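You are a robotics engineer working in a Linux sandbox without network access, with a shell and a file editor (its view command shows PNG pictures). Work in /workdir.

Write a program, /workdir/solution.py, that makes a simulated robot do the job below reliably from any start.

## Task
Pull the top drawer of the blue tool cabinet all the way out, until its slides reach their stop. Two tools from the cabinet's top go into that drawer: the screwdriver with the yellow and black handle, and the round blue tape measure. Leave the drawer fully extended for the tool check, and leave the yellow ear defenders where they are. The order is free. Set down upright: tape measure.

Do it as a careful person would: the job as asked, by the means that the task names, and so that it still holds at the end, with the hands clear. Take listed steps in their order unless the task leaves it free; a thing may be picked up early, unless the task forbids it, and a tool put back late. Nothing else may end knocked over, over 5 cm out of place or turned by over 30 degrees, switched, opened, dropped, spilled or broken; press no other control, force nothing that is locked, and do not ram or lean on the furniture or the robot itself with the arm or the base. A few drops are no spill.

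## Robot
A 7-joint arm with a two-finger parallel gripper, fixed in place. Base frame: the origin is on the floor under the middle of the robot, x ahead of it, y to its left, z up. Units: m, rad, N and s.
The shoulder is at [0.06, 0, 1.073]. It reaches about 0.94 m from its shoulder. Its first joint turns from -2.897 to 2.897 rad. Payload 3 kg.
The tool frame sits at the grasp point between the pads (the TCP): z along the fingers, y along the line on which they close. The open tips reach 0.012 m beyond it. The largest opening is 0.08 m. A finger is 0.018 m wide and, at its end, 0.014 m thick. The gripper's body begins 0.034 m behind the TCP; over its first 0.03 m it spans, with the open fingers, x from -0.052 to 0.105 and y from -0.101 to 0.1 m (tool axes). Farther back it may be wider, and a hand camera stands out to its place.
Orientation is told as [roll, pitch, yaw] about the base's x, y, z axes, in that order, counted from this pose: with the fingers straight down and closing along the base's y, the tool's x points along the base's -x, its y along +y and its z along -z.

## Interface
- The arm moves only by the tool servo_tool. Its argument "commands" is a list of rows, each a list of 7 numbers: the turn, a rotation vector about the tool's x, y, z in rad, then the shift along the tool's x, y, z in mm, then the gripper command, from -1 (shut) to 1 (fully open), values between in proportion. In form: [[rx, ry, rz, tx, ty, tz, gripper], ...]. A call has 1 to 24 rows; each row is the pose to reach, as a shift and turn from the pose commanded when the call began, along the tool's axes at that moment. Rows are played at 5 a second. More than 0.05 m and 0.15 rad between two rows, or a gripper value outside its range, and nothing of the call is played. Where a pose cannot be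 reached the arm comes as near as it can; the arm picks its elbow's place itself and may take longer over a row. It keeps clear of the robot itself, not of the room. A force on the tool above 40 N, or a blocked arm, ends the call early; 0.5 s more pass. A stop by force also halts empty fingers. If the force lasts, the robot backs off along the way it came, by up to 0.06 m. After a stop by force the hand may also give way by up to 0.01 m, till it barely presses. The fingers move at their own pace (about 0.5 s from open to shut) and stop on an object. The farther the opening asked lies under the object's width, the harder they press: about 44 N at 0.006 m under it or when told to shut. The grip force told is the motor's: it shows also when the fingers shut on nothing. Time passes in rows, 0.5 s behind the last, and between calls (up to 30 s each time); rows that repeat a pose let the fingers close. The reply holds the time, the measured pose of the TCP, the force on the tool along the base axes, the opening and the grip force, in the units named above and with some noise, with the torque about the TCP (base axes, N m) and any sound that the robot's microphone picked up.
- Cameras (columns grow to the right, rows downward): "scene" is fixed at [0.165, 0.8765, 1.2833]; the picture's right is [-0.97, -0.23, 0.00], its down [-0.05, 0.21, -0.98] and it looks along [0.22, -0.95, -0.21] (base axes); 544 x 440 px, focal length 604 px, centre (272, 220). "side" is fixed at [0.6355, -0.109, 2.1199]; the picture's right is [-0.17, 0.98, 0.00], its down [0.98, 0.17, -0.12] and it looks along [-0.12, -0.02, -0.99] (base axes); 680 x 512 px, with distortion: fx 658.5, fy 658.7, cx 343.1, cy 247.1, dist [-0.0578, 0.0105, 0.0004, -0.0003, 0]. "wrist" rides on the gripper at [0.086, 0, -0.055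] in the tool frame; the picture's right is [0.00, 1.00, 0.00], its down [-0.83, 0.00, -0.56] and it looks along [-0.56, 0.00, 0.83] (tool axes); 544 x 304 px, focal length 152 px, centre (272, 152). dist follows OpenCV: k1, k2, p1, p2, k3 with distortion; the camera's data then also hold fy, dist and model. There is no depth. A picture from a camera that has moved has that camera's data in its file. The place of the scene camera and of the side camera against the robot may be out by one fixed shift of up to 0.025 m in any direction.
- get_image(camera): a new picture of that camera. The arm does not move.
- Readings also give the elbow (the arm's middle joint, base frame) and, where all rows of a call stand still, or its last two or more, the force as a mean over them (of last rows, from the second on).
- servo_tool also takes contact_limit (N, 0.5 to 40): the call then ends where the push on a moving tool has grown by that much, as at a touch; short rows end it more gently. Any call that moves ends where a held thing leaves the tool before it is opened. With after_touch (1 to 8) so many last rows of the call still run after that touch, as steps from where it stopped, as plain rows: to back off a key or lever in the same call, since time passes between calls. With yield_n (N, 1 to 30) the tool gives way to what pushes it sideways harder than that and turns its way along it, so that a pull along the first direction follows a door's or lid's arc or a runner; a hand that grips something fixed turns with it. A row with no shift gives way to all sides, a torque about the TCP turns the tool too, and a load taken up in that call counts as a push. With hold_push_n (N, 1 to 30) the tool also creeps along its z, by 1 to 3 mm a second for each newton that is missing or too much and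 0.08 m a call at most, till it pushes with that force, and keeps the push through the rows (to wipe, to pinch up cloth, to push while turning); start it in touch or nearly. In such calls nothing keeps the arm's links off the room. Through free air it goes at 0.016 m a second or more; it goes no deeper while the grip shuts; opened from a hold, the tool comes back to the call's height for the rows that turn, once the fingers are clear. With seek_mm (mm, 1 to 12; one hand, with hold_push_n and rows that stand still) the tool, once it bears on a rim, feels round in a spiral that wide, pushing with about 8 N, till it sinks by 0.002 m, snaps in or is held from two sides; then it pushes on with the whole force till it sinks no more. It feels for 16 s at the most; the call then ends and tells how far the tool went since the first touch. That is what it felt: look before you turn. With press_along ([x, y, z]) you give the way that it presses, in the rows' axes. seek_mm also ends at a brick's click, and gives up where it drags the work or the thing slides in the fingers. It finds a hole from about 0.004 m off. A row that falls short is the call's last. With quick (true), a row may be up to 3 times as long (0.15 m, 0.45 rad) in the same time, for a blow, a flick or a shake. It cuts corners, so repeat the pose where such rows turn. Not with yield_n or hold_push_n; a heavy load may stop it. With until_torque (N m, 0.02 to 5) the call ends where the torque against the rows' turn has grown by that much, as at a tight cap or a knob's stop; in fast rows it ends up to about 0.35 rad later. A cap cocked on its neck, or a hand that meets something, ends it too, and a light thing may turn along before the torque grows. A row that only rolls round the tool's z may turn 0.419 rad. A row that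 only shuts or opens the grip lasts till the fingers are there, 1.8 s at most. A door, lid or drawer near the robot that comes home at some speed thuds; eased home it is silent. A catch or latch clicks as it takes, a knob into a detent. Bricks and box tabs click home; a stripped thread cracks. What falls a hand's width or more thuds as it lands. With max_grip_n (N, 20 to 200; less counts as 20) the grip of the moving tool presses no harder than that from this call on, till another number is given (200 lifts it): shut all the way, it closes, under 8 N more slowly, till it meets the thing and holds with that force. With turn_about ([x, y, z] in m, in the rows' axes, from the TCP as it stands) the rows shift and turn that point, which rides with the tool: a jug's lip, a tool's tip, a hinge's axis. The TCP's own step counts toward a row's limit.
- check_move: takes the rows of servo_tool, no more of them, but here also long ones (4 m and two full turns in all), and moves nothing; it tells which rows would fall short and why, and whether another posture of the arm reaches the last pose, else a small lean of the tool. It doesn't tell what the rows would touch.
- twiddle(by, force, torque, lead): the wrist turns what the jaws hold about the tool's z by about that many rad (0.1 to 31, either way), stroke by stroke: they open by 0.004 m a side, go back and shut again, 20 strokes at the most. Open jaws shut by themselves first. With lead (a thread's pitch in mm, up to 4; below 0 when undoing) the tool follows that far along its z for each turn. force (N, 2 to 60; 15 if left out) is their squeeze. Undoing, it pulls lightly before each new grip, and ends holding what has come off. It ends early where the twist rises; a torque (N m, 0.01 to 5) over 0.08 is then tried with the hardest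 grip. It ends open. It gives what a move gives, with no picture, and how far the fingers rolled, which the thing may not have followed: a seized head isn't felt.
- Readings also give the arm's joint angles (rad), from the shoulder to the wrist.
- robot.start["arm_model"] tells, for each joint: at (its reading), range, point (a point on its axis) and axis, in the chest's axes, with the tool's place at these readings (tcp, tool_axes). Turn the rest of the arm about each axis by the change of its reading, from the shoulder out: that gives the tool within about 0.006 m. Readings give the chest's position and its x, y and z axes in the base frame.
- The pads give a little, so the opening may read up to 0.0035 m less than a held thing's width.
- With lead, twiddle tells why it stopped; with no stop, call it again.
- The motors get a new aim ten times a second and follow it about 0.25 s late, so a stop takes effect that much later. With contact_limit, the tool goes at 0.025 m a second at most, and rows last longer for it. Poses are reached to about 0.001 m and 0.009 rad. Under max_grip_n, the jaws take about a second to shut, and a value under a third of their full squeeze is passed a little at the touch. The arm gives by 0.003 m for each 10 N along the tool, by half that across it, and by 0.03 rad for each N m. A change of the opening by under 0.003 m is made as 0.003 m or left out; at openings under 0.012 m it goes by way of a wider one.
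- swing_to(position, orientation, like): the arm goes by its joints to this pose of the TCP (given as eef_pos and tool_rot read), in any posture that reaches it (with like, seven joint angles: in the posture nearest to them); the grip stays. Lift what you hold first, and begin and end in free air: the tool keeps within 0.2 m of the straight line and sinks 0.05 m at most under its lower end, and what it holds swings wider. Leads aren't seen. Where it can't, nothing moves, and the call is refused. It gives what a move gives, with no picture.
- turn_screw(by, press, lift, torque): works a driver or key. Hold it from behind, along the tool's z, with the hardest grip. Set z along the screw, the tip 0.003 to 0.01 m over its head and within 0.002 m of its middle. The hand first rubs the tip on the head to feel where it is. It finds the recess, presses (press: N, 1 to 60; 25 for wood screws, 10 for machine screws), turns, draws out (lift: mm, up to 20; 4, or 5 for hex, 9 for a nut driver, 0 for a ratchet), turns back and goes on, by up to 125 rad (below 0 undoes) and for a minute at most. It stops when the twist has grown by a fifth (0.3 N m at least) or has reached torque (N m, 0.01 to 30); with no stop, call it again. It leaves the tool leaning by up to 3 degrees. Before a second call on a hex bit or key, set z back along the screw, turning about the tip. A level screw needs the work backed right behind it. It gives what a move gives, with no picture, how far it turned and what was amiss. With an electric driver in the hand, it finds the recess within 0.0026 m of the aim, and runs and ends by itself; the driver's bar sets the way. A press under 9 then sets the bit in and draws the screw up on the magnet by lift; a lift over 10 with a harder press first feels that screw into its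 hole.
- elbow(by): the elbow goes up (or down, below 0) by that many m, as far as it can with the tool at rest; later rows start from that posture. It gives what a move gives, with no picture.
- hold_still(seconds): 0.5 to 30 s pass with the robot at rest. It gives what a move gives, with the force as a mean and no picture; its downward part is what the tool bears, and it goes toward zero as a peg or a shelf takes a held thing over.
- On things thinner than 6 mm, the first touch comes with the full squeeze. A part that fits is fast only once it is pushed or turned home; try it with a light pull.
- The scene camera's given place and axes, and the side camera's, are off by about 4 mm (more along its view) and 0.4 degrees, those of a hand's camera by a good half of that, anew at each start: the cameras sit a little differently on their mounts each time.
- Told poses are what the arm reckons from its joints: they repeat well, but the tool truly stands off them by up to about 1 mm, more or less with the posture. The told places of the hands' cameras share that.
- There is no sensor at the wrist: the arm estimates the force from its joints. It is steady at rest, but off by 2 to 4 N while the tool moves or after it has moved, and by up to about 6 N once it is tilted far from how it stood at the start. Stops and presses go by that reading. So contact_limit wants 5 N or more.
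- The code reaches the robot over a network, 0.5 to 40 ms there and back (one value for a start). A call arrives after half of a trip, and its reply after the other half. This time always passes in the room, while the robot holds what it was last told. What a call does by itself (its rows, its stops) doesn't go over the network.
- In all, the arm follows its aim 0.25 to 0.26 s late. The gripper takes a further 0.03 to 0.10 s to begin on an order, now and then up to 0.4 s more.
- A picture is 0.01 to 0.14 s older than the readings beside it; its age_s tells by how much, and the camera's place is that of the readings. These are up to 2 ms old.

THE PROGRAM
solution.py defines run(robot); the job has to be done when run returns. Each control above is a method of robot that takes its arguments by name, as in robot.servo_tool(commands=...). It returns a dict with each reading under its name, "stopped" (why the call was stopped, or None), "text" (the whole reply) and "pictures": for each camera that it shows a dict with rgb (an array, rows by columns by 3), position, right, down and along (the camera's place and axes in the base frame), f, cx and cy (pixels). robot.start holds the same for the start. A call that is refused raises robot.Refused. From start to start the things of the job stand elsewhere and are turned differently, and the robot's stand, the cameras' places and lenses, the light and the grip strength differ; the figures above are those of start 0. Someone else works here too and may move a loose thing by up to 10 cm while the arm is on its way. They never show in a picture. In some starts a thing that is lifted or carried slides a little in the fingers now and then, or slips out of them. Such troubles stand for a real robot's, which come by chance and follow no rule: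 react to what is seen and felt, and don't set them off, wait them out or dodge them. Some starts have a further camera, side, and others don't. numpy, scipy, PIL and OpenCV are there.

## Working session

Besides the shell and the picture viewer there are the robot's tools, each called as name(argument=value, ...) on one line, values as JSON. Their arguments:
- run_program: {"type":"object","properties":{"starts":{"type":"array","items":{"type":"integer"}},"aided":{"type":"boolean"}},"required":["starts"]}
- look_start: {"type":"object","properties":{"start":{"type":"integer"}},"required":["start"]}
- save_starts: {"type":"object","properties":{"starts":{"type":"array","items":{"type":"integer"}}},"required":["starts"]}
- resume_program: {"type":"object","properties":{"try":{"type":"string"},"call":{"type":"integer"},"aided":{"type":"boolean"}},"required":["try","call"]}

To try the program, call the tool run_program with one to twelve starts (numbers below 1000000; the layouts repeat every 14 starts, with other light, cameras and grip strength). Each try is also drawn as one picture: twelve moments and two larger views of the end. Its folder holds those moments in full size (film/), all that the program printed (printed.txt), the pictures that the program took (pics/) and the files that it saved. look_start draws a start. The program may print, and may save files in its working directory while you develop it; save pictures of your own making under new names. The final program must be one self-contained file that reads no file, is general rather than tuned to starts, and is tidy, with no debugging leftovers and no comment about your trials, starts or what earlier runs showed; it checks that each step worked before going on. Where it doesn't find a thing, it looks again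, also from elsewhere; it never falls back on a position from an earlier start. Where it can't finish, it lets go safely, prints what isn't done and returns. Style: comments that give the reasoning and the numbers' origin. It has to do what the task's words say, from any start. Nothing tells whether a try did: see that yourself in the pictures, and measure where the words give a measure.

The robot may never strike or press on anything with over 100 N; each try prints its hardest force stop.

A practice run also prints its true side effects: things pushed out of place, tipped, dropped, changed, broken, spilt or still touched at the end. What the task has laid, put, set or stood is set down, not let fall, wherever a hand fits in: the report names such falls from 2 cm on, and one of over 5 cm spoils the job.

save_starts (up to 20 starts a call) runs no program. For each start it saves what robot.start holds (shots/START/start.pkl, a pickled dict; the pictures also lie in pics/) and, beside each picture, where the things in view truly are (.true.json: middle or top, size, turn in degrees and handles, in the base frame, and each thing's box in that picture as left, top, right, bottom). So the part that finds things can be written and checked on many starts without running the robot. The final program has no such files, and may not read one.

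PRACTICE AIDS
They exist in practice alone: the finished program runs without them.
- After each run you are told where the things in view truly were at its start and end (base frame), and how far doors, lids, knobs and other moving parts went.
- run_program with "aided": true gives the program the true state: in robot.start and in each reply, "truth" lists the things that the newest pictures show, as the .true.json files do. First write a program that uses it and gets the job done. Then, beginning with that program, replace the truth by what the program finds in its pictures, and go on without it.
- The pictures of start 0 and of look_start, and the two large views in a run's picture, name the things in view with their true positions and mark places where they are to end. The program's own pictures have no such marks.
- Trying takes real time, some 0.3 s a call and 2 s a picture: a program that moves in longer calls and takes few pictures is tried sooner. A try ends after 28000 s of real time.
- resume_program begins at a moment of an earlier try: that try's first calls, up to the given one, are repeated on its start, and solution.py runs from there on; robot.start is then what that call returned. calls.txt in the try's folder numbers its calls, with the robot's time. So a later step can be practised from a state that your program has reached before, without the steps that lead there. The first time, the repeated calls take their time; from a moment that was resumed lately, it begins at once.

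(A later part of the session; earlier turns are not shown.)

```bash
cd /workdir && cat src/30_arm.py src/40_plan.py
```

```text
# ---------------------------------------------------------------- the arm

DOWN = np.diag([-1.0, 1, -1, 1])     # the tool's pose at roll, pitch and yaw 0
SPEED = 0.12                         # m/s; the stop at 40 N comes 0.25 s late, yet stays well under 100 N


class Arm:
    """The robot's controls, in terms of poses in the base frame."""

    def __init__(self, robot):
        self.robot, self.jaws = robot, FULL_OPENING
        self._take(robot.start)

    def _take(self, reply):
        self.tool = pose(reply["eef_pos"], Rotation.from_euler("xyz", reply["tool_rot"]).as_rotvec()) @ DOWN
        self.joints, self.opening = np.array(reply["joint angles"]), reply["opening"]
        self.stopped = reply["stopped"]

    def _call(self, control, **arguments):
        try:
            return control(**arguments)
        except self.robot.Refused as refusal:
            raise Setback(f"the robot refused a call ({refusal})") from refusal

    def _rows(self, poses):
        local = np.linalg.inv(self.tool) @ poses
        grip = np.full(len(local), 2 * self.jaws / FULL_OPENING - 1)
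        return np.column_stack([turn_of(local[:, :3, :3]), 1000 * local[:, :3, 3], grip]).tolist()

    def travel(self, target, speed, **options):
        """Go straight towards a pose, easing in and out. Tells whether a stop cut it short."""
        shift, turn = difference(self.tool, target)
        # Rows are played 5 a second, may turn 0.15 rad, and easing makes the middle ones 1.5 times as long.
        count = int(1.5 * max(5 * length(shift) / speed, length(turn) / 0.13)) + 1
        times = np.arange(1, count + 1)[:, None] / count
        poses = between(self.tool, target, times ** 2 * (3 - 2 * times))
        for part in np.array_split(poses, (count + 23) // 24):
            self._take(self._call(self.robot.servo_tool, commands=self._rows(part), **options))
            if self.stopped:
                return True
        return False

    def move(self, target):
        """A movement through free air."""
        if self.travel(target, SPEED) or gap(self.tool, target) > 0.012:
            raise Setback(f"the arm did not get where it was sent ({self.stopped})")

    def feel(self, target, limit=6.0, expected=0.0):
        """Creep towards a pose until a touch. Gives the way that is left.

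        The force is only estimated and drifts by 4 N, so a stop that leaves more way
        than expected counts only if it comes again at the same place.
        """
        left = np.inf
        for _ in range(8):
            touched = self.travel(target, 0.04, contact_limit=limit)
            before, left = left, length(target[:3, 3] - self.tool[:3, 3])
            if not touched or left < expected + 0.002 or before - left < 0.001 or self.is_empty():
                break
        return left

    def set_jaws(self, opening):
        self.jaws = opening
        self._take(self._call(self.robot.servo_tool, commands=self._rows(np.array([self.tool] * 2))))

    def grips(self, width):
        """Whether the shut jaws stand on something of about that width."""
        return self.jaws == 0 and abs(self.opening - width) < 0.007

    def is_empty(self):
        """Whether the jaws have shut on nothing."""
        return self.opening < 0.004

    def swing(self, target, joints):
        orientation = Rotation.from_matrix((target @ DOWN)[:3, :3]).as_euler("xyz")
        self._take(self._call(self.robot.swing_to, position=target[:3, 3].tolist(),
                              orientation=orientation.tolist(), like=joints.tolist()))
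        if gap(self.tool, target) > 0.012:
            raise Setback(f"the arm did not swing to its place ({self.stopped})")

    def can_follow(self, poses):
        """The robot's own verdict on a path; it also knows its stand and its camera mast."""
        reply = self._call(self.robot.check_move, commands=self._rows(np.array(poses)))
        return reply["text"].startswith("every row is in reach")

    def picture(self):
        """A picture is up to 0.14 s old, so the arm comes to rest first."""
        self._take(self._call(self.robot.hold_still, seconds=0.5))
        return self._call(self.robot.get_image, camera="wrist")["pictures"]["wrist"]


class Linkage:
    """The arm's kinematics, for many postures at once."""

    def __init__(self, start):
        model, chest = start["arm_model"], pose(start["chest position"])
        chest[:3, :3] = np.transpose(start["chest axes"])
        self.at = np.array(model["at"])
        self.low, self.high = np.transpose(model["range"])
        self.points = apply(chest, np.array(model["point"]))
        self.axes = np.array(model["axis"]) @ chest[:3, :3].T
        self.axes /= length(self.axes)[:, None]
        self.tool = pose(model["tcp"], Rotation.from_matrix(np.transpose(model["tool_axes"])).as_rotvec())
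        self.tool = chest @ self.tool
        self.shoulder = self.points[1]

    def forward(self, joints):
        """The tool's pose, and each joint's point and axis."""
        link, points, axes = pose(np.zeros((len(joints), 3))), [], []
        for point, axis, angle in zip(self.points, self.axes, (joints - self.at).T[..., None, None]):
            points.append(link[:, :3, :3] @ point + link[:, :3, 3])
            axes.append(link[:, :3, :3] @ axis)
            cross = np.cross(np.eye(3), axis)
            link[:, :3, :3] = link[:, :3, :3] @ (np.eye(3) + np.sin(angle) * cross
                                                 + (1 - np.cos(angle)) * (cross @ cross))
            link[:, :3, 3] = points[-1] - link[:, :3, :3] @ point
        return link @ self.tool, np.stack(points, 1), np.stack(axes, 1)

    def step(self, joints, targets, free=1.0):
        """One step towards the targets by the least joint motion, as the robot's servo takes it."""
        tool, points, axes = self.forward(joints)
        slopes = np.concatenate([np.cross(axes, tool[:, None, :3, 3] - points), axes], -1) * free
        error = np.hstack(difference(tool, targets))[..., None]
        change = (slopes @ np.linalg.solve(np.swapaxes(slopes, 1, 2) @ slopes + 1e-4 * np.eye(6), error))[..., 0]
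        return joints + change / np.maximum(1, abs(change).max(1, keepdims=True) / 0.5)

    def postures(self, targets):
        """Several postures for each target, from elbow left to elbow right, and whose they are.

        The first joint is held in each, which leaves one solution near the first guess.
        """
        owners, swivel, wrist = lattice(range(len(targets)), [0, -0.2, 0.2, -0.45, 0.45, -0.8, 0.8, -1.2, 1.2],
                                        [-1, 1]).T
        owners = owners.astype(int)
        targets = targets[owners]
        x, y, _ = (targets[:, :3, 3] - WRIST * targets[:, :3, 2] - self.shoulder).T
        joints = np.column_stack(np.broadcast_arrays(np.arctan2(y, x) + swivel, 0.5, -swivel, 1.7, wrist, 2.0, -0.8))
        middle = (self.low[6] + self.high[6]) / 2
        for _ in range(16):
            joints = self.step(joints, targets, free=np.arange(7)[:, None] > 0)
            joints[:, 6] = (joints[:, 6] - middle + np.pi) % (2 * np.pi) - np.pi + middle
            joints[:, :6] = np.clip(joints[:, :6], self.low[:6], self.high[:6])
        distinct = np.unique(np.column_stack([owners, joints.round(1)]), axis=0, return_index=True)[1]
        return joints[distinct], owners[distinct]


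# ---------------------------------------------------------------- planning

class Scene:
    """What stands in the way, as a height map in the cabinet's frame and the distance to it."""

    CELL, CORNER, SIZE = 0.004, np.array([-0.480, -0.420, 0.850]), (251, 211, 51)

    def __init__(self, frame, extension, points=np.empty((0, 3))):
        """The points lie on the loose things; all under a point counts as filled."""
        self.frame, self.inverse, self.extension = frame, np.linalg.inv(frame), extension
        u, v, z = np.meshgrid(*[c + self.CELL * np.arange(n) for c, n in zip(self.CORNER, self.SIZE)],
                              indexing="ij", sparse=True)

        def box(back, front, side):
            return (u > back - 0.002) & (u < front + 0.002) & (abs(v) < side + 0.002)

        heights = np.select(
            [box(-DEPTH, 0, WIDTH / 2) & ~box(RIM + 0.004 - DEPTH, -RIM - 0.004, WIDTH / 2 - RIM - 0.004),
             box(extension - FRONT_THICK, extension, FRONT_V) | box(extension, extension + PULL_OUT, PULL_V),
             box(0, extension, FRONT_V) & (abs(v) > INSIDE_V - 0.002),
             box(-DEPTH, 0, BAR_V) & (abs(v) > WIDTH / 2)],
            [RIM_Z, FRONT_Z, WALL_Z, BAR_Z])[..., 0]
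        cells = np.clip(self._cells(points).round().astype(int), 0, np.subtract(self.SIZE, 1))
        np.maximum.at(heights, (cells[:, 0], cells[:, 1]), points[:, 2])
        self.field = ndimage.distance_transform_edt(z > heights[..., None] + 0.003, self.CELL).astype(np.float32)

    def _cells(self, points):
        return (apply(self.inverse, points) - self.CORNER) / self.CELL

    def distance(self, points):
        """To the nearest obstacle. The mat and the drawer's floor are none."""
        cells = self._cells(points)
        within = np.clip(cells, 0, np.subtract(self.SIZE, 1))
        return np.hypot(ndimage.map_coordinates(self.field, np.moveaxis(within, -1, 0), order=1),
                        self.CELL * length(cells - within))

    def floor(self, points):
        """The height of the mat or the drawer's floor under the points."""
        u, v, _ = np.moveaxis(apply(self.inverse, points), -1, 0)
        return np.where(u < 0, MAT_Z, FLOOR_Z) * ((u > -DEPTH) & (u < self.extension) & (abs(v) < WIDTH / 2))

    def room(self, centres, radii):
        """The least gap round a set of balls. Heights are well known, so a floor's gap counts fourfold."""
        return np.minimum(self.distance(centres) - radii,
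                          4 * (centres[..., 2] - radii - self.floor(centres))).min(-1)


def balls(points, radius=0.0):
    return np.column_stack([points, np.broadcast_to(radius, len(points))])


# The gripper's body as the robot's description and touches on the mat give it: the palm,
# behind it the wider part with the camera, and the arm's last link with its knob.
BODY = np.vstack([balls(lattice(np.linspace(-0.028, 0.028, 5), np.linspace(-0.097, 0.097, 13), [-0.039]), 0.005),
                  balls(lattice([-0.048, 0.048, 0.066, 0.084, 0.101], np.linspace(-0.097, 0.097, 13), [-0.054]), 0.005),
                  balls([(0, 0, -0.11), (0, 0, -0.16), (0, 0, -WRIST), (-0.042, -0.042, -0.125), (0.08, 0, -0.08)],
                        [0.05, 0.05, 0.06, 0.035, 0.03])])


def hand(*openings):
    """The gripper as balls in the tool frame, with the fingers at each of the openings."""
    fingers = [finger_corners(opening, side) for opening in openings for side in (-1, 1)]
    return np.vstack([BODY] + [balls(np.vstack([corners, corners[:4].mean(0)])) for corners in fingers])


BARRED = 100.0


def shy(value, least, ample):
    """The cost of a margin: nothing when it is ample, 1 at the least allowed, and barred below."""
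    return ((ample - np.minimum(value, ample)) / (ample - least)) ** 2 + BARRED * (value < least)


def cheapest(costs, count):
    """The indices of the lowest costs that are not barred."""
    order = np.argsort(costs)[:count]
    if costs[order[0]] >= BARRED:
        raise NoWay("the arm has no way to get there")
    return order[costs[order] < BARRED]


# turns: what brings the jaws' line from the thing's y across it; width: what the jaws read on it;
# middles: where the hand may aim; raises: how far short of that the TCP may stop. The best come first.
Grip = namedtuple("Grip", "turns width opening middles raises")
# The palm, 34 mm behind the TCP, has to clear the tape measure; the finger tips have to
# stay off the floor beside the screwdriver, and may have to stay above the rim.
BY_FACES = Grip([0 * Z, np.pi * Z], 0.032, 0.062, [0 * X], [0.010, 0.016])
BY_ENDS, BY_FOOT = (Grip([np.pi / 2 * axis, -np.pi / 2 * axis], width, FULL_OPENING,
                         [0 * Y, 0.005 * Y, -0.005 * Y], [0.008, 0.012]) for axis, width in ((Z, 0.071), (X, 0.068)))
BY_HANDLE = Grip([0 * Z, np.pi * Z], 0.032, 0.051, [0.006 * X, -0.012 * X, 0.020 * X], [0.002, 0.005, 0.008])

# A path is a list of tool poses, and joints is the posture in which to begin it.
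Plan = namedtuple("Plan", "joints path")
Transfer = namedtuple("Transfer", "joints path grip held cost")

PULL_OPENING = 0.060
STANDOFF = 0.085    # before and after a grasp: the finger tips then clear even the ear defenders


class Planner:
    """Chooses among ways of doing a step by rehearsing them on the arm's model."""

    def __init__(self, arm, linkage):
        self.arm, self.linkage = arm, linkage
        self.random = np.random.default_rng(0)

    def overreach(self, poses):
        """How much farther out the wrist is than the arm reaches in comfort, and which way that is."""
        outward = poses[..., :3, 3] - WRIST * poses[..., :3, 2] - self.linkage.shoulder
        # With the elbow still bent by 0.8 rad the arm spans 0.68 m; the last link adds 0.088.
        reach = np.sqrt(np.maximum(0.68 ** 2 - outward[..., 2] ** 2, 0.01)) + 0.085
        outward = outward * (1, 1, 0)
        return length(outward) - reach, outward / length(outward)[..., None]

    def raised(self, poses, heights):
        """The poses raised, and drawn in where that would stretch the arm farther than it was."""
        allowed = np.maximum(self.overreach(poses)[0], 0)
        poses = shifted(poses, np.asarray(heights)[..., None] * Z)
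        excess, outward = self.overreach(poses)
        return shifted(poses, -np.maximum(excess - allowed, 0)[..., None] * outward)

    def aloft(self, poses):
        """The poses raised to where a swing, which may sink 0.05 m, clears the ear defenders (1.042)."""
        lowest = apply(poses, hand(FULL_OPENING)[:, :3])[..., 2].min(-1)
        return self.raised(poses, np.maximum(1.12 - lowest, 0))

    def strain(self, scene, joints, targets=None, load=None):
        """The cost of postures. The load is what rides with the tool; with none only the first link counts."""
        linkage = self.linkage
        tool, points, axes = linkage.forward(joints)
        shoulder, elbow, wrist = points[:, 1], points[:, 3], points[:, 4]
        margins = np.minimum(joints - linkage.low, linkage.high - joints)
        cost = shy(margins, 0.1, 0.6).sum(1) + shy(joints[:, 3], 0.58, 1.0) / 2
        cost += ramp(elbow[:, 2] - shoulder[:, 2], 0.25, -0.05) ** 2
        if targets is not None:
            cost += BARRED * (gap(tool, targets) > 0.004)
        # The robot's stand and camera mast, seen from above, reach 0.25 m back from the shoulder.
        ends = np.stack([wrist, tool[:, :3, 3]], 1) - shoulder[:, None]
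        cost += shy(np.hypot(ends[..., 0] - np.clip(ends[..., 0], -0.25, 0), ends[..., 1]).min(1), 0.19, 0.32)
        # The first link bulges to one side at the drawer's height, and the drawer may end close to it.
        bulge = shoulder - 0.022 * axes[:, 1] - 0.15 * Z
        cost += 3 * shy(scene.distance(bulge[:, None])[:, 0] - 0.056, 0.0005, 0.012)
        if load is not None:
            limb = np.stack([elbow, (elbow + wrist) / 2, wrist + 0.06 * axes[:, 5], wrist - 0.06 * axes[:, 5]], 1)
            cost += shy(scene.room(limb, 0.065), 0.005, 0.05)
            cost += 2 * shy(scene.room(apply(tool, load[:, :3]), load[:, 3]), 0.0015, 0.022)
        return cost

    def rehearse(self, scene, joints, start, end, load):
        """The postures at the end of a straight movement, and its cost: the worst moment and the joints' way."""
        shift, turn = difference(start, end)
        count = int(max(length(shift).max() / 0.03, length(turn).max() / 0.15)) + 1
        worst, way = 0, 0
        for share in np.arange(1, count + 1) / count:
            targets = shifted(turned(start, share * turn), share * shift)
            before, joints = joints, self.linkage.step(self.linkage.step(joints, targets), targets)
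            worst = np.maximum(worst, self.strain(scene, joints, targets, load))
            way = way + length(joints - before)
        return joints, worst + 0.2 * way

    def swing_cost(self, scene, joints):
        """A swing from where the arm stands, taken as even turns of all joints."""
        change, load = joints - self.arm.joints, hand(FULL_OPENING)[::3]
        strains = [self.strain(scene, self.arm.joints + share * change, load=load) for share in (0.2, 0.4, 0.6, 0.8)]
        return np.minimum(np.max(strains, 0), 10) / 2 + 0.1 * length(change)

    def viewpoints(self, scene, target, height, bearing):
        """Poses and postures that show a point from that height, best with the camera off towards the bearing."""
        sides, leans = lattice(np.arange(16) * np.pi / 8, [0.2, 0.45, 0.8, 1.2]).T
        # The camera is 0.085 m beside and 0.055 m above the TCP and looks across the fingers.
        poses = pose(target, (sides + np.pi)[:, None] * Z) @ DOWN @ pose(
            np.column_stack(np.broadcast_arrays(height * leans - 0.085, 0, 0.055 - height)))
        joints, owners = self.linkage.postures(poses)
        costs = (self.strain(scene, joints, poses[owners], BODY[::3])
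                 + (3 * (1 - np.cos(sides - bearing)) + 4 * (leans - 0.45) ** 2)[owners])
        best = cheapest(costs, 100)
        order = best[cheapest(costs[best] + self.swing_cost(scene, joints[best]), 100)]
        return [Plan(joints[i], [poses[owners[i]]]) for i in self._first_of_each(order, owners)]

    @staticmethod
    def _first_of_each(order, owners):
        return order[np.sort(np.unique(owners[order], return_index=True)[1])]

    def pulls(self, scenes):
        """Ways to pinch the pull's lip, one jaw above the other, and draw it out; the best first.

        The scenes show the drawer at stages of its way, from where it is to its stop.
        """
        scene, opened, outward = scenes[0], scenes[-1], scenes[0].frame[:3, 0]
        along, yaw, side = lattice(np.linspace(-0.24, 0.24, 9), [-0.3, 0, 0.3], [-1, 1]).T
        level = np.array([tool_pose((0, 0, 0), -X, sign * Y) for sign in side])
        # With the TCP on the lip, 4 mm inside the pull's edge, the pads have 8 mm to spare each way.
        places = np.column_stack(np.broadcast_arrays(scene.extension + PULL_OUT - 0.004, along, LIP_Z))
        grasps = scene.frame @ pose(places, yaw[:, None] * Z) @ level
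        joints, owners = self.linkage.postures(grasps)
        costs = self.strain(scene, joints, grasps[owners], BODY) + (16 * along ** 2 + 6 * yaw ** 2)[owners]
        best = cheapest(costs, 500)
        joints, owners, costs, grasps = joints[best], owners[best], costs[best], grasps[owners[best]]
        before = shifted(grasps, 0.05 * outward)
        hover = self.aloft(before)
        start, costs = self._chain(joints, costs, grasps, [(scene, before, BODY), (scene, hover, BODY)])
        legs = [(stage, shifted(grasps, (stage.extension - scene.extension) * outward), None) for stage in scenes[1:]]
        after = shifted(legs[-1][1], 0.04 * outward)
        legs += [(opened, after, BODY), (opened, self.aloft(after), BODY)]
        costs = self._chain(joints, costs, grasps, legs)[1] + self.swing_cost(scene, start)
        paths = np.stack([hover, before, grasps] + [end for _, end, _ in legs], 1)
        return [Plan(start[i], paths[i]) for i in self._first_of_each(cheapest(costs, len(costs)), owners)]

    def _chain(self, joints, costs, start, legs):
        for scene, end, load in legs:
            joints, cost = self.rehearse(scene, joints, start, end, load)
            start, costs = end, costs + cost
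        return joints, costs

    def grasps(self, scene, thing, grip, rest):
        """Grasps of a thing that is to end in the given rest: postures, poses, its pose in the hand, costs.

        The hand may pitch freely about the jaws' line. For reach or room it may also
        roll a little, and then the thing rolls along as the jaws shut.
        """
        turn, middle, pitch, roll, rise = lattice(range(2), range(len(grip.middles)), np.arange(48) * np.pi / 24,
                                                  np.arange(-3, 4) * 0.12, grip.raises).T
        middles = np.array(grip.middles)[middle.astype(int)]
        across = pose(middles, np.array(grip.turns)[turn.astype(int)])
        fingers = DOWN @ pose(turn=pitch[:, None] * Y) @ pose(-rise[:, None] * Z)
        poses, holds = thing @ across @ pose(turn=roll[:, None] * X) @ fingers, across @ fingers
        tilts = np.arccos(np.clip([-poses[:, 2, 2], -(rest @ holds)[:, 2, 2]], -1, 1))
        # On a wide thing a roll lifts one pad off it; 0.014 m is a pad's length less some to spare.
        costs = (2 * (tilts ** 2).sum(0) + BARRED * ((tilts.max(0) > 1.06) | (abs(roll) * grip.width > 0.014))
                 + 3 * abs(roll) + 25 * roll ** 2 + 30 * length(middles - middles[0]) + 120 * (rise - rise[0]))
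        best = cheapest(costs, len(costs))
        poses, holds, costs, load = poses[best], holds[best], costs[best], hand(grip.opening, grip.width)
        costs = costs + 4 * shy(scene.room(apply(poses, load[:, :3]), load[:, 3]), 0.0015, 0.015)
        best = cheapest(costs + 40 * np.maximum(self.overreach(poses)[0], 0), 50)
        joints, owners = self.linkage.postures(poses[best])
        owners = best[owners]
        costs = costs[owners] + self.strain(scene, joints, poses[owners], load)
        best = cheapest(costs, 150)
        return joints[best], poses[owners[best]], np.linalg.inv(holds[owners[best]]), costs[best]

    def goals(self, scene, shape, floor, rest):
        """Poses in which the thing rests free on a floor, and their costs."""
        spots = apply(scene.frame, spots_on(floor, 0.015))
        poses = (pose(spots[:, None], np.arange(24)[:, None] * np.pi / 12 * Z) @ rest).reshape(-1, 4, 4)
        points = apply(poses, shape.coarse.points[::2])
        costs = 3 * shy(scene.distance(points).min(-1), 0.008, 0.055) + BARRED * (scene.floor(points) != floor.height).any(-1)
        if floor is TOP:
            # It is only left there for a new grasp: near the robot, with room for the hand,
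            # and lying so that the hand can lean over its top from the robot's side.
            inward = (self.linkage.shoulder - poses[:, :3, 3]) * (1, 1, 0)
            costs += (3 * shy(scene.distance(poses[:, :3, 3]), 0.05, 0.14) + 20 * np.maximum(length(inward) - 0.6, 0)
                      + 2 * (length(poses[:, :2, 2]) - (poses[:, :3, 2] * inward).sum(1) / length(inward)))
        best = cheapest(costs, len(costs))
        return poses[best], costs[best]

    def transfers(self, scene, shape, thing):
        """Ways to get a thing from where it lies into the drawer, or a step nearer to that; the best first.

        A tape measure that has fallen over is stood up in the drawer if the tilted hand has
        room there, else on the top; failing both it is first laid where that can be done.
        """
        upright = shape.rests[0]
        lying = min(shape.rests, key=lambda rest: length(rest[2, :3] - thing[2, :3]))
        stages = [(DRAWER, upright, 0)] + ([(TOP, upright, 7), (TOP, lying, 18)] if lying[2, 2] < 0.5 else [])
        grips = [(BY_FACES, 0), (BY_ENDS, 5), (BY_FOOT, 5)] if shape is TAPE else [(BY_HANDLE, 0)]
        plans = []
        for (floor, rest, detour), (grip, handicap) in itertools.product(stages, grips):
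            try:
                plans += [plan._replace(cost=plan.cost + detour + handicap)
                          for plan in self._transfers(scene, shape, thing, grip, floor, rest)]
            except NoWay:
                continue
        return sorted(plans, key=lambda plan: plan.cost)

    def _transfers(self, scene, shape, thing, grip, floor, rest):
        empty, gripping = hand(grip.opening), hand(grip.width)
        joints, grasps, helds, costs = self.grasps(scene, thing, grip, rest)
        above = grasps @ pose(-STANDOFF * Z)
        hovers = self.aloft(above)
        starts, costs = self._chain(joints, costs, grasps, [(scene, above, empty), (scene, hovers, empty)])
        costs = costs + self.swing_cost(scene, starts)

        # Grasps and goals are paired at random and sifted by what is quick to tell.
        goals, goal_costs = self.goals(scene, shape, floor, rest)
        g, p = self.random.integers(len(grasps), size=40000), self.random.integers(len(goals), size=40000)
        places = goals[p] @ np.linalg.inv(helds[g])
        shift, turn = difference(grasps[g], places)
        pair_costs = costs[g] + goal_costs[p]
        rough = pair_costs + 2 * length(shift) + 0.3 * length(turn) + 60 * np.maximum(self.overreach(places)[0], 0)
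        best = cheapest(rough + self.random.gumbel(0, 0.5, len(rough)), 6000)
        room = scene.room(apply(places[best], empty[:, :3]), empty[:, 3])
        best = best[cheapest(rough[best] + 4 * shy(room, 0.005, 0.022) + self.random.gumbel(0, 0.3, len(best)), 150)]

        # A thing is carried no higher than its way asks for, so that a slip does little harm.
        best, lifts = lattice(best, [0.04, 0.06, 0.11]).T
        best = best.astype(int)
        g, places, costs = g[best], places[best], pair_costs[best] + 20 * lifts
        climb = floor.height - (MAT_Z if thing[2, 3] > MAT_Z else FLOOR_Z)
        lifted, over = self.raised(grasps[g], lifts + max(climb, 0)), self.raised(places, lifts + max(-climb, 0))
        away = places @ pose(-STANDOFF * Z)
        _, costs = self._chain(joints[g], costs, grasps[g],
                               [(scene, lifted, gripping), (scene, over, gripping), (scene, places, gripping),
                                (scene, away, empty), (scene, self.aloft(away), empty)])
        carried = between(lifted, over, np.linspace(0, 1, 30)[:, None, None]) @ helds[g]
        costs += 4 * shy(scene.room(apply(carried, shape.coarse.points), 0).min(0), 0.008, 0.025)
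        # Nor is it carried over other things or the drawer's walls, on which it would fall.
        below = carried[..., :3, 3] * (1, 1, 0)
        below[..., 2] = np.maximum(scene.floor(below), FLOOR_Z) + 0.03
        costs += 15 * (ramp(scene.distance(below), 0.10, 0.02) ** 2).mean(0) * length(difference(lifted, over)[0])
        paths = np.stack([hovers[g], above[g], grasps[g], lifted, over, places], 1)
        return [Transfer(starts[g[i]], paths[i], grip, helds[g[i]], costs[i])
                for i in self._first_of_each(cheapest(costs, len(costs)), g)]
```

```bash
cd /workdir && cat src/50_job.py
```

```text
# ---------------------------------------------------------------- the job

CONTENTS_HEIGHT = 0.033     # what already lies in the drawer is no higher than a screwdriver's handle
FOUND, PLAIN = 0.2, 0.3     # a thing in plain view matches by 0.3 to 0.8, other places by 0.1 at most
ROUNDS = 24                 # three do it if nothing slips and nobody moves anything


class Job:
    """Look, do the next thing that is missing, look again."""

    def __init__(self, robot):
        self.arm = Arm(robot)
        self.linkage = Linkage(robot.start)
        self.planner = Planner(self.arm, self.linkage)
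        picture, tool, opening = robot.start["pictures"]["wrist"], self.arm.tool, self.arm.opening
        self.mount = camera_mount(View(picture, tool, opening), opening)
        self.top_views = [View(picture, tool, opening, self.mount)]
        self.frame, self.extension, self.stop_felt = None, 0.0, False
        self.things, self.put_down = {}, set()
        self.contents = np.ones(len(DRAWER_CELLS), bool)

    # ------------------------------------------------------------ getting about

    def scene(self, extension=None, without=(), reserved=()):
        """The cabinet and all that is known to be on it and in it; before it is found, nothing."""
        if self.frame is None:
            return Scene(pose(10 * X), 0.0)
        points = [apply(place, shape.fine.points) for shape, place in self.things.items() if shape not in without]
        low = np.vstack([apply(self.frame, DRAWER_CELLS[self.contents & self.drawer_is_out()]), *reserved])
        low[:, 2] = FLOOR_Z + CONTENTS_HEIGHT
        return Scene(self.frame, self.extension if extension is None else extension, np.vstack(points + [low]))

    def rise(self):
        aloft = self.planner.aloft(self.arm.tool)
        if gap(self.arm.tool, aloft) > 0.004:
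            self.arm.move(aloft)

    def swing_to_first(self, plans):
        """Swing to the start of the first plan that the robot, too, finds it can follow."""
        self.rise()
        for plan in plans[:24]:
            try:
                self.arm.swing(plan.path[0], plan.joints)
                if len(plan.path) == 1 or self.arm.can_follow(plan.path[1:]):
                    return plan
            except Setback:
                self.rise()
        raise NoWay("the arm has no way to get there")

    # ------------------------------------------------------------ looking

    def look(self):
        picture = self.arm.picture()
        return View(picture, self.arm.tool, self.arm.opening, self.mount)

    def look_at(self, target, height, turns):
        """Pictures of a point from the robot's side of it, each from so much farther round."""
        x, y, _ = self.linkage.shoulder - target
        scene, views = self.scene(), []
        for turn in turns:
            self.swing_to_first(self.planner.viewpoints(scene, target, height, np.arctan2(y, x) + turn))
            views.append(self.look())
        return views

    def look_over(self, floor, turn=0.0):
        # From 0.35 m up the wide lens takes in a whole floor, and two sides show what one hides.
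        return self.look_at(apply(self.frame, spots_on(floor, 0.01)).mean(0), 0.35, (turn - 0.6, turn + 0.6))

    def find_cabinet(self):
        """Guess from the first picture, confirm from above; failing that, look all round."""
        views, shoulder = list(self.top_views), self.linkage.shoulder
        for bearing in (None, 0.0, 1.1, -1.1, 2.1, -2.1):
            if bearing is not None:
                spot = shoulder + (0.6 * np.cos(bearing), 0.6 * np.sin(bearing), MAT_Z - shoulder[2])
                views += self.look_at(spot, 0.36, [0])
            frame, seen = fit_cabinet(guess_cabinet(views, shoulder), views)
            if (seen > 0.2).sum() >= 2:
                self.frame = frame
                self.top_views = self.look_over(TOP)
                self.frame, seen = fit_cabinet(guess_cabinet(self.top_views, shoulder), self.top_views)
                if (seen > 0.5).sum() >= 3:
                    self.find_things({TOP: self.top_views})
                    return
                self.frame, views = None, views + self.top_views
        raise Setback("the blue cabinet is not to be seen")

    def survey(self, turn):
        """Measure the drawer and, once it is out, find the loose things and the room in it."""
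        views = {DRAWER: self.look_over(DRAWER, turn)}
        self.extension = drawer_extension(self.frame, views[DRAWER], self.extension)
        if self.drawer_is_out():
            views[TOP] = self.look_over(TOP, turn)
            self.top_views = self.top_views[-2:] + views[TOP]
            self.frame = fit_cabinet(self.frame, self.top_views)[0]
            self.find_things(views)
            self.contents = drawer_contents(self.frame, self.unexplained(views[DRAWER]), self.contents)

    def unexplained(self, views):
        """The views with the things found so far blanked out."""
        for shape, place in self.things.items():
            outline = apply(place, shape.fine.points[shape.fine.colours != DARK])
            views = [view.without(outline) for view in views]
        return views

    def find_things(self, views):
        """Search the views of each floor. The plainest thing comes first, so that it cannot pass for another."""
        self.things = {}
        for shape in (DEFENDERS, SCREWDRIVER, TAPE):
            found, floor = max(((search(shape, self.frame, floor, self.unexplained(views[floor])), floor)
                                for floor in views if floor is TOP or shape is not DEFENDERS),
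                               key=lambda pair: pair[0].match)
            if found.match < PLAIN:
                # Glare or the picture's edge may spoil a distant view: look again, as low as a swing may go.
                spot = found.pose[:3, 3]
                closer = self.unexplained(self.look_at(spot, 1.19 - spot[2], (-0.7, 0.7)))
                found = search(shape, self.frame, floor, closer)
            if found.match > FOUND:
                self.things[shape] = found.pose

    def drawer_is_out(self):
        # The pictures measure the drawer to about 3 mm.
        return self.stop_felt and self.extension > TRAVEL - 0.006

    def lies_right(self, shape):
        """Whether a thing was last seen in the drawer, the tape measure upright."""
        if shape not in self.things:
            return False
        place = self.things[shape]
        return place[2, 3] < WALL_Z and (shape is not TAPE or place[2, 2] > 0.95)

    # ------------------------------------------------------------ the drawer

    def pull_drawer(self):
        arm, outward, way = self.arm, self.frame[:3, 0], TRAVEL - self.extension
        scenes = [self.scene(extension) for extension in np.linspace(self.extension, TRAVEL, 4)]
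        _, before, grasp, *_ = self.swing_to_first(self.planner.pulls(scenes)).path
        self.stop_felt = False
        arm.set_jaws(PULL_OPENING)
        arm.move(before)
        try:
            if arm.feel(grasp) > 0.008:
                raise Setback("the fingers met something before the pull")
            arm.set_jaws(0)
            if not arm.grips(LIP_HEIGHT):
                raise Setback("the jaws missed the pull")
            gripped_at = arm.tool
            if way > 0.025:
                # One smooth stroke, so that nothing rolls about inside; the hand gives way to the slides.
                arm.travel(shifted(gripped_at, (way - 0.02) * outward), SPEED, yield_n=8)
            if arm.grips(LIP_HEIGHT):
                # 12 N more is well over the drawer's drag and under what even a weak grip holds.
                rest = way - (arm.tool[:3, 3] - gripped_at[:3, 3]) @ outward
                left = arm.feel(shifted(arm.tool, (rest + 0.02) * outward), limit=12, expected=0.021)
                self.stop_felt = 0.002 < left < 0.03 and arm.grips(LIP_HEIGHT)
            self.extension = min(self.extension + (arm.tool[:3, 3] - gripped_at[:3, 3]) @ outward, TRAVEL)
            if not self.stop_felt:
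                raise Setback("the drawer's stop was not felt")
        finally:
            arm.set_jaws(PULL_OPENING)
            arm.move(shifted(arm.tool, 0.04 * outward))
        arm.set_jaws(FULL_OPENING)

    # ------------------------------------------------------------ the tools

    def room_for(self, shape, before):
        """What the hand and a tool will need of the drawer once another tool has gone in."""
        plans = self.planner.transfers(self.scene(without=(shape, before)), shape, self.things[shape])
        return [np.vstack([apply(plan.path[-1], hand(plan.grip.opening)[:, :3]),
                           apply(plan.path[-1] @ plan.held, shape.fine.points)]) for plan in plans[:1]]

    def approach(self, shape, reserved):
        """Get the open hand above a thing. Gives the plan, and the grasp as a last look corrects it."""
        for _ in range(3):
            assumed, scene = self.things[shape], self.scene(without=[shape], reserved=reserved)
            plan = self.swing_to_first(self.planner.transfers(scene, shape, assumed))
            self.arm.set_jaws(plan.grip.opening)
            self.arm.move(plan.path[1])
            view = self.look()
            found = fit(shape, assumed, [view])
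            if found.match < FOUND:
                raise Setback(f"the {shape.name} is no longer where it was")
            self.things[shape] = found.pose
            rest = view.without(apply(found.pose, shape.fine.points))
            if DEFENDERS in self.things and is_gone(DEFENDERS, self.things[DEFENDERS], rest):
                raise Setback("the ear defenders are no longer where they were")
            self.frame = fit_cabinet(self.frame, self.top_views + [view])[0]
            grasp, load = found.pose @ np.linalg.inv(assumed) @ plan.path[2], hand(plan.grip.opening, plan.grip.width)
            room = self.scene(without=[shape]).room(apply(grasp, load[:, :3]), load[:, 3])
            if gap(grasp, plan.path[2]) < 0.02 and room > 0.001:
                return plan, grasp
        raise Setback(f"the {shape.name} does not stay in one place")

    def check_grip(self, shape, plan):
        if not self.arm.grips(plan.grip.width):
            raise Setback(f"the {shape.name} is not between the jaws")

    def set_down(self, place):
        """Lower the held thing until it stands. Tells whether that was about where it should.

        It may have slid by a finger's width, so touch takes over 0.03 m before the place.
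        """
        if self.arm.tool[2, 3] - place[2, 3] > 0.045:
            self.arm.move(shifted(place, 0.03 * Z))
        return self.arm.feel(shifted(place, -0.025 * Z), expected=0.028) < 0.045

    def let_go(self, opening):
        """Open the jaws and draw the fingers back; empty jaws open wide only once they are clear."""
        self.arm.set_jaws(0.012 if self.arm.is_empty() else opening)
        self.arm.move(self.arm.tool @ pose(-STANDOFF * Z))
        self.arm.set_jaws(FULL_OPENING)

    def stow(self, shape, reserved):
        arm = self.arm
        plan, grasp = self.approach(shape, reserved)
        lifted, over, place = plan.path[3:]
        arm.move(grasp @ pose(-STANDOFF * Z))
        way_back = []
        try:
            if arm.feel(grasp) > 0.004:
                raise Setback(f"the fingers met something beside the {shape.name}")
            arm.set_jaws(0)
            self.check_grip(shape, plan)
            self.put_down.discard(shape)
            for waypoint in (shifted(grasp, lifted[:3, 3] - plan.path[2][:3, 3]), over):
                way_back.append(waypoint)
                arm.move(waypoint)
                self.check_grip(shape, plan)
            standing = self.set_down(place)
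            self.check_grip(shape, plan)
            if not standing:
                raise Setback(f"the {shape.name} met something on its way down")
            self.things[shape] = arm.tool @ plan.held
            self.put_down.add(shape)
        except Setback:
            # What is still in the hand goes back to where it came from.
            if way_back and not arm.is_empty():
                arm.move(shifted(arm.tool, (max(p[2, 3] for p in way_back) - arm.tool[2, 3]) * Z))
                arm.move(way_back[0])
                self.set_down(grasp)
            raise
        finally:
            self.let_go(plan.grip.opening)

    # ------------------------------------------------------------ all of it

    def undone(self):
        missing = [] if self.drawer_is_out() else ["the drawer is not out at its stop"]
        return missing + [f"the {shape.name} is not {'upright ' * (shape is TAPE)}in the drawer"
                          for shape in (TAPE, SCREWDRIVER) if not self.lies_right(shape)]

    def work(self):
        self.find_cabinet()
        # The tape measure goes first: it is high enough to be in the way of a hand on the screwdriver.
        tries, turn = {TAPE: 0, SCREWDRIVER: 0}, 0.0
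        for round_number in range(ROUNDS):
            try:
                self.survey(turn)
                if not self.drawer_is_out():
                    self.pull_drawer()
                    continue
                # A tool that only fell into its place is taken up and set down properly, if that can be done.
                waiting = [shape for shape in tries if not self.lies_right(shape)
                           or shape not in self.put_down and tries[shape] < 4]
                if not waiting:
                    return
                if any(shape not in self.things for shape in waiting):
                    turn = (-1) ** round_number * (0.5 + 0.05 * round_number)
                waiting = [shape for shape in waiting if shape in self.things]
                if waiting:
                    shape = min(waiting, key=lambda candidate: tries[candidate] // 3)
                    tries[shape] += 1
                    both = shape is TAPE and SCREWDRIVER in waiting
                    self.stow(shape, self.room_for(SCREWDRIVER, TAPE) if both else [])
            except Setback as setback:
                print(f"Setback: {setback}; looking again.")
        self.survey(0.0)


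def run(robot):
    job = Job(robot)
    try:
        job.work()
        job.rise()
    except Setback as setback:
        print(f"Stopped: {setback}.")
    missing = job.undone()
    print("Not done: " + "; ".join(missing) + "." if missing else
          "Done: the drawer is out at its stop, with the screwdriver and the upright tape measure in it.")
```

```bash
cd /workdir && ls dev runs && cat dev/90_debug.py dev/92_block.py dev/log.sh dev/p1.py dev/e5.py; cat dev/91_lay.py | head -40
```

```text
dev:
90_debug.py
91_lay.py
92_block.py
E.npy
base.py
c1.py
e1.py
e2.py
e3.py
e4.py
e5.py
ev.py
h1.py
h2.py
kin_test.py
log.sh
mont.py
p1.py
p2.py
p3.py
t1.py
t2.py
t3.py
t4.py
t5.py
t6.py
t7.py
t8.py
tri.py

runs:
002_start1
003_start1
004_start0
004_start2
004_start3
004_start4
004_start5
004_start6
004_start7
005_start13
006_start5
008_start1
009_start0
009_start2
009_start3
009_start4
009_start5
009_start6
010_start0
010_start4
010_start7
010_start8
011_start1
011_start11
011_start3
011_start9
012_start100
012_start101
012_start102
012_start103
012_start104
012_start105
012_start106
012_start107
012_start108
012_start109
012_start110
012_start111
013_start111
014_start103
015_start103
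016_start103
017_start110
018_start110
019_start110


# ---- development logging
import pickle, time
np.set_printoptions(precision=3, suppress=True, linewidth=220)
_run, _LOG, _J = run, [], []
def _uv(T):
    d = np.linalg.inv(_J[0].frame if _J[0].frame is not None else np.eye(4)) @ T
    return np.r_[d[:3, 3], np.arctan2(d[1, 0], d[0, 0])].round(4).tolist()
def _wrap(cls, name, after):
    f = getattr(cls, name)
    def g(self, *a, **k):
        r = f(self, *a, **k); after(self, r, *a, **k); return r
    setattr(cls, name, g)
_wrap(Job, '__init__', lambda s, r, *a: (_J.append(s), print('mount', s.mount * 1000)))
def _pic(s, r):
    _LOG.append(dict(truth=_TR[0], picture=r, tool=s.tool, opening=s.opening, mount=_J[0].mount, frame=_J[0].frame, things={k.name: v for k, v in _J[0].things.items()}))
_wrap(Arm, 'picture', _pic)
_N, _TR = [0], [None]
_call0 = Arm._call
def _call1(self, control, **k):
    _N[0] += 1
    try: r = _call0(self, control, **k)
    except Setback as e: print('  #%d refused' % _N[0], str(e)[:300]); raise
    if r.get('truth'):
        _TR[:] = [r['truth']]
        if self.jaws == 0:
            for t in (r['truth']['things'] if isinstance(r['truth'], dict) else r['truth']):
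                if t['name'] in ('tape measure', 'flat screwdriver') and np.linalg.norm(np.array(t['centre']) - self.tool[:3, 3]) < 0.09 and 'pictures' in r and r['pictures']:
                    T = self.tool if 'eef_pos' not in r else pose(r['eef_pos'], Rotation.from_euler("xyz", r["tool_rot"]).as_rotvec()) @ DOWN
                    print('     #%d true in hand' % _N[0], t['name'], apply(np.linalg.inv(T), np.array([t['centre']] + t.get('handles', []))).ravel() * 1000, {k: v for k, v in t.items() if k not in ('name', 'centre', 'handles', 'box', 'size', 'boxes')})
    if r.get('stopped'): print('  #%d stopped: %s | at %s F %s open %s' % (_N[0], str(r['stopped'])[:110], r['eef_pos'], r['force'], r['opening']))
    if r.get('sound') or 'thud' in r['text']: print('  #%d SOUND' % _N[0], r['text'][-200:])
    if 'commands' in k and 'eef_pos' not in r and not r['text'].startswith('every row'): print('  check:', r['text'][:300])
    return r
Arm._call = _call1
_wrap(Arm, 'swing', lambda s, r, t, j: print('  #%d swing' % _N[0], s.joints, 'off %.2f' % abs(s.joints - j).max()))
_wrap(Arm, 'feel', lambda s, r, t, **k: print('  #%d feel left %.4f' % (_N[0], r), k, s.joints))
_wrap(Arm, 'set_jaws', lambda s, r, o: o == 0 and print('  #%d shut' % _N[0], s.opening))
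_wrap(Job, 'find_cabinet', lambda s, r: print('cabinet', s.frame[:2, 3], np.degrees(np.arctan2(s.frame[1, 0], s.frame[0, 0])).round(2)))
_wrap(Job, 'survey', lambda s, r, t: print('#%d survey ext %.4f' % (_N[0], s.extension), s.frame[:2, 3], {k.name: (v[:3, 3].round(3).tolist(), round(float(np.degrees(np.arctan2(v[1, 0], v[0, 0]))))) for k, v in s.things.items()}, 'contents', s.contents.sum(), 'cpu %.0f' % time.process_time()))
def _app(s, r, shape, res):
    p, g = r; rel = np.linalg.inv(s.things[shape]) @ g
    print('  #%d approach' % _N[0], shape.name, s.things[shape][:3, 3], 'corr', difference(p.path[2], g)[0] * 1000, np.degrees(difference(p.path[2], g)[1][2]).round(1), 'dir', rel[:3, 2], 'at', rel[:3, 3] * 1000, 'lift %.2f' % (p.path[3][2, 3] - p.path[2][2, 3]), 'w %.3f cost %.1f tilt %.0f/%.0f' % (p.grip.width, p.cost, np.degrees(np.arccos(-g[2, 2] - 1e-9)), np.degrees(np.arccos(-p.path[-1][2, 2] - 1e-9))), 'from', _uv(s.things[shape]), 'goal', _uv(p.path[-1] @ p.held))
_wrap(Job, 'approach', _app)
_fit0, _search0, _IN, _S = fit, search, [], []
_wrap(Job, 'find_things', lambda s, r, v: (print('    search', _S), _S.clear()))
def fit(shape, *a, **k):
    r = _fit0(shape, *a, **k)
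    if not _IN: print('    fit', shape.name, '%.2f' % r.match)
    return r
def search(shape, *a):
    _IN.append(1); r = _search0(shape, *a); _IN.pop(); _S.append('%s %.2f%s' % (shape.name[:4], r.match, '' if r.pose[2, 2] > 0.5 else ' LYING' if abs(r.pose[2, 1]) > 0.5 else ' ONEND')); return r
def run(robot):
    try: _run(robot)
    finally: pickle.dump(_LOG, open('log.pkl', 'wb'))

def run(robot):
    job = Job(robot); arm = job.arm
    job.find_cabinet(); job.survey(0.0)
    try: job.pull_drawer()
    except Setback as e: print('SB', e)
    job.rise()
    out = job.frame[:3, 0]
    for q1 in (1.35, 0.9, 0.5, 0.1, -0.3, 2.0):
        best = None
        for v in (0.0, -0.1):
            for sgn in (1, -1):
                T = job.frame @ tool_pose((job.extension + 0.008, v, 0.922), -Z, sgn * Y)
                H = shifted(T, 0.22 * Z)
                for q3 in (-1.5, -0.7, 0.7, 1.5):
                  for q2 in (-0.5, 0.5):
                    q = np.array([[q1, q2, q3, 2.2, 0, 1.2, 0]])
                    for _ in range(40):
                        q = job.linkage.step(q, T[None], free=np.arange(7)[:, None] > 0); q = np.clip(q, job.linkage.low + 0.05, job.linkage.high - 0.05)
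                    if gap(job.linkage.forward(q)[0][0], T) > 0.002: continue
                    c = job.planner.strain(Scene(pose(10 * X), 0), q)[0]
                    if best is None or c < best[0]: best = (c, q, T)
        if best is None: print('no posture', q1); continue
        c, q, T = best; H = shifted(T, 0.12 * Z)
        for s in np.linspace(0, 1, 12):
            q = job.linkage.step(q, between(T, H, s)[None])
        print('TRY q1', q1, 'cost', c, best[1], q)
        try:
            arm.set_jaws(0.08)
            arm.swing(H, q[0]); arm.move(shifted(T, 0.04 * Z)); print('left', arm.feel(T)); arm.set_jaws(0); x0 = arm.tool
            arm.feel(shifted(arm.tool, 0.05 * out), limit=12, expected=0.05)
            d = (arm.tool[:3, 3] - x0[:3, 3]) @ out; job.extension += d
            print('RESULT q', arm.joints, 'moved %.4f' % d, 'ext', job.extension, arm.tool[:3, 3], arm.opening)
            arm.set_jaws(0.08); arm.move(shifted(arm.tool, 0.12 * Z))
            r = robot.get_image(camera='side'); print([t.get('now') for t in (r['truth']['things'] if isinstance(r['truth'], dict) else r['truth']) if 'now' in t])
        except Setback as e: print('SB', e)
        if job.extension > 0.368: break
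#!/bin/bash
# short log of a run: log.sh 011
for d in /workdir/runs/$1_*; do echo "=== $(basename $d)"; grep -v "swing\|    fit\|feel left 0.00[01]\|shut 0.02[34]\|^mount\|^cabinet\|true in hand" $d/printed.txt | sed -e 's/stopped: stopped in row [0-9]*: the force on the tool changed by as much[^|]*/touch /' -e "s/'ear defenders'/ED/; s/'screwdriver'/SD/; s/'tape measure'/TM/" | cut -c1-${2:-230}; done
from ev import *
import types
np.set_printoptions(precision=2,suppress=True,linewidth=200)
def layout(i):
    th={}
    for k in (i,i+14,i+28):
        for f in glob.glob(f'/workdir/shots/{k}/pics/*.true.json'):
            for t in json.load(open(f))['things']: th.setdefault(t['name'],t)
    s=pickle.load(open(f'/workdir/shots/{i}/start.pkl','rb')); F=true_frame(th['top tool cabinet drawer']); P={}
    t=th['tape measure']; P[TAPE]=pose(t['centre'],np.radians(t['yaw'])*Z)
    t=th['flat screwdriver']; P[SCREWDRIVER]=pose(t['handles'][0],np.radians(t['yaw'])*Z)
    if 'ear defenders' in th: t=th['ear defenders']; P[DEFENDERS]=pose(t['centre'],np.radians(t['yaw'])*Z)@pose((0,-0.05,0))
    return s,F,P
def contents(F): return apply(F,np.vstack([lattice(u+np.arange(-0.016,0.017,0.004),np.arange(-0.005,0.205,0.004),[FLOOR_Z+0.033]) for u in (0.094,0.164,0.234)]))
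def uv(F,T): d=np.linalg.inv(F)@T; return np.r_[d[:3,3],np.arctan2(d[1,0],d[0,0])]
def gname(g): return [k for k in ('BY_FACES','BY_ENDS','BY_FOOT','BY_HANDLE') if G[k] is g][0]
def show(F,p,P):
    g=p.path[2]; goal=p.path[-1]@p.held
    return '%s cost %.1f tilt %.0f/%.0f at %s lift %.2f goal %s up %.0f q %s'%(gname(p.grip),p.cost,np.degrees(np.arccos(-g[2,2])),np.degrees(np.arccos(-p.path[-1][2,2]-1e-9)),(np.linalg.inv(P)@g)[:3,3]*1000,p.path[3][2,3]-g[2,3],uv(F,goal),goal[2,2],p.joints)
def setup(i):
    s,F,P=layout(i); arm=types.SimpleNamespace(joints=np.array(s['joint angles'])); L=Linkage(s); pl=Planner(arm,L)
    return s,F,P,arm,L,pl
if __name__=='__main__':
  for i in map(int,sys.argv[1:]):
    s,F,P,arm,L,pl=setup(i)
    pts=lambda ex=None:[apply(p,sh.fine.points) for sh,p in P.items() if sh is not ex]
    t0=time.time(); SS=[Scene(F,e,np.vstack(pts())) for e in np.linspace(0,TRAVEL,4)]; A,B=SS[0],SS[-1]; t1=time.time()
    print('==',i,'robot at',apply(np.linalg.inv(F),L.shoulder[None])[0],round(t1-t0,1))
    c=apply(F,np.array([[-0.23,0,MAT_Z]]))[0]; b=np.arctan2(*(L.shoulder-c)[1::-1]); vp=pl.viewpoints(A,c,0.33,b+0.6); t2=time.time(); arm.joints=vp[0][0]
    try:
        pu=pl.pulls(SS); t3=time.time(); print(' pull',len(pu),round(t3-t2,1),uv(F,pu[0].path[2]),pu[0].joints)
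    except Setback as e: print(' pull',e)
    arm.joints=pl.viewpoints(B,c,0.33,b+0.6)[0][0]
    for sh in (TAPE,SCREWDRIVER):
        t0=time.time(); S=Scene(F,TRAVEL,np.vstack(pts(sh)+[contents(F)]))
        tr=pl.transfers(S,sh,P[sh])
        print(' ',sh.name,uv(F,P[sh]),len(tr),round(time.time()-t0,1))
        if tr:
            p=tr[0]; print('    ',show(F,p,P[sh])); P[sh]=p.path[-1]@p.held
from ev import *
exec(open('/workdir/src/50_job.py').read(),G); globals().update(G)
L=pickle.load(open('/workdir/runs/012_start106/log.pkl','rb'))
S=pickle.load(open('/workdir/shots/8/start.pkl','rb'))
class R: start=S
J=Job(R); l=L[-1]; J.frame=l['frame']; J.extension=0.375; J.stop_felt=True
J.things={s:l['things'][s.name] for s in (DEFENDERS,SCREWDRIVER,TAPE)}
vs=[View(l['picture'],l['tool'],l['opening'],l['mount']) for l in L[-4:-2]]
J.contents=drawer_contents(J.frame,J.unexplained(vs),np.zeros(len(DRAWER_CELLS),bool))
C=J.contents.reshape(88,-1); F=J.frame
g=apply(F,lattice(np.arange(4,356)*0.001,np.arange(-296,300)*0.001,[FLOOR_Z+0.008])); row=[]
for l,v in zip(L[-4:-2],vs):
    px=v.project(g)[0].reshape(352,596,2).astype(np.float32)
    row.append(cv2.remap((255*(l['picture']['rgb']/255.)**0.7).astype(np.uint8),px[...,0],px[...,1],cv2.INTER_LINEAR))
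m=cv2.resize(C.astype(np.uint8),(596,352),interpolation=cv2.INTER_NEAREST); im=row[0].copy(); im[m>0]=im[m>0]*0.5+(0,127,0); row.append(im)
cv2.imwrite('/workdir/pics/z.png',np.hstack(row)[...,::-1])
sc=J.scene(without=[SCREWDRIVER])
try: print(len(J.planner.grasps(sc,J.things[SCREWDRIVER],BY_HANDLE,SCREWDRIVER.rests[0])[0]))
except NoWay: print('no grasp')
print(len(J.planner.transfers(sc,SCREWDRIVER,J.things[SCREWDRIVER])))

# ---- development: lay the tape measure on a face first
_tr0, _goals0, _LAID = Planner.transfers, Planner.goals, []
def _tr1(self, scene, shape, thing):
    if shape is not TAPE or thing[2, 2] < 0.5 or _LAID and _LAID[-1] == 'seen':
        if shape is TAPE: _LAID.append('seen')
        return _tr0(self, scene, shape, thing)
    _LAID.append('asked')
    rng = np.random.default_rng(int(abs(thing[0, 3] + _J[0].mount.sum()) * 1e6))
    for _ in range(12):
        floor, rest, yaw = [TOP, DRAWER][rng.integers(2)], TAPE.rests[rng.integers(1, 3)], rng.random() * 6.28
        def goals(s, sc, sh, fl, rs):
            p, c = _goals0(s, sc, sh, fl, rs); k = (p[:, 0, 0] * np.cos(yaw) + p[:, 1, 0] * np.sin(yaw) > 0.9) & (c < 12)
            if not k.any(): raise NoWay('x')
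            return p[k], 0 * c[k]
        Planner.goals = goals
        try: return self._transfers(scene, TAPE, thing, BY_ENDS, floor, rest)
        except NoWay: pass
        finally: Planner.goals = _goals0
    return []
Planner.transfers = _tr1
```

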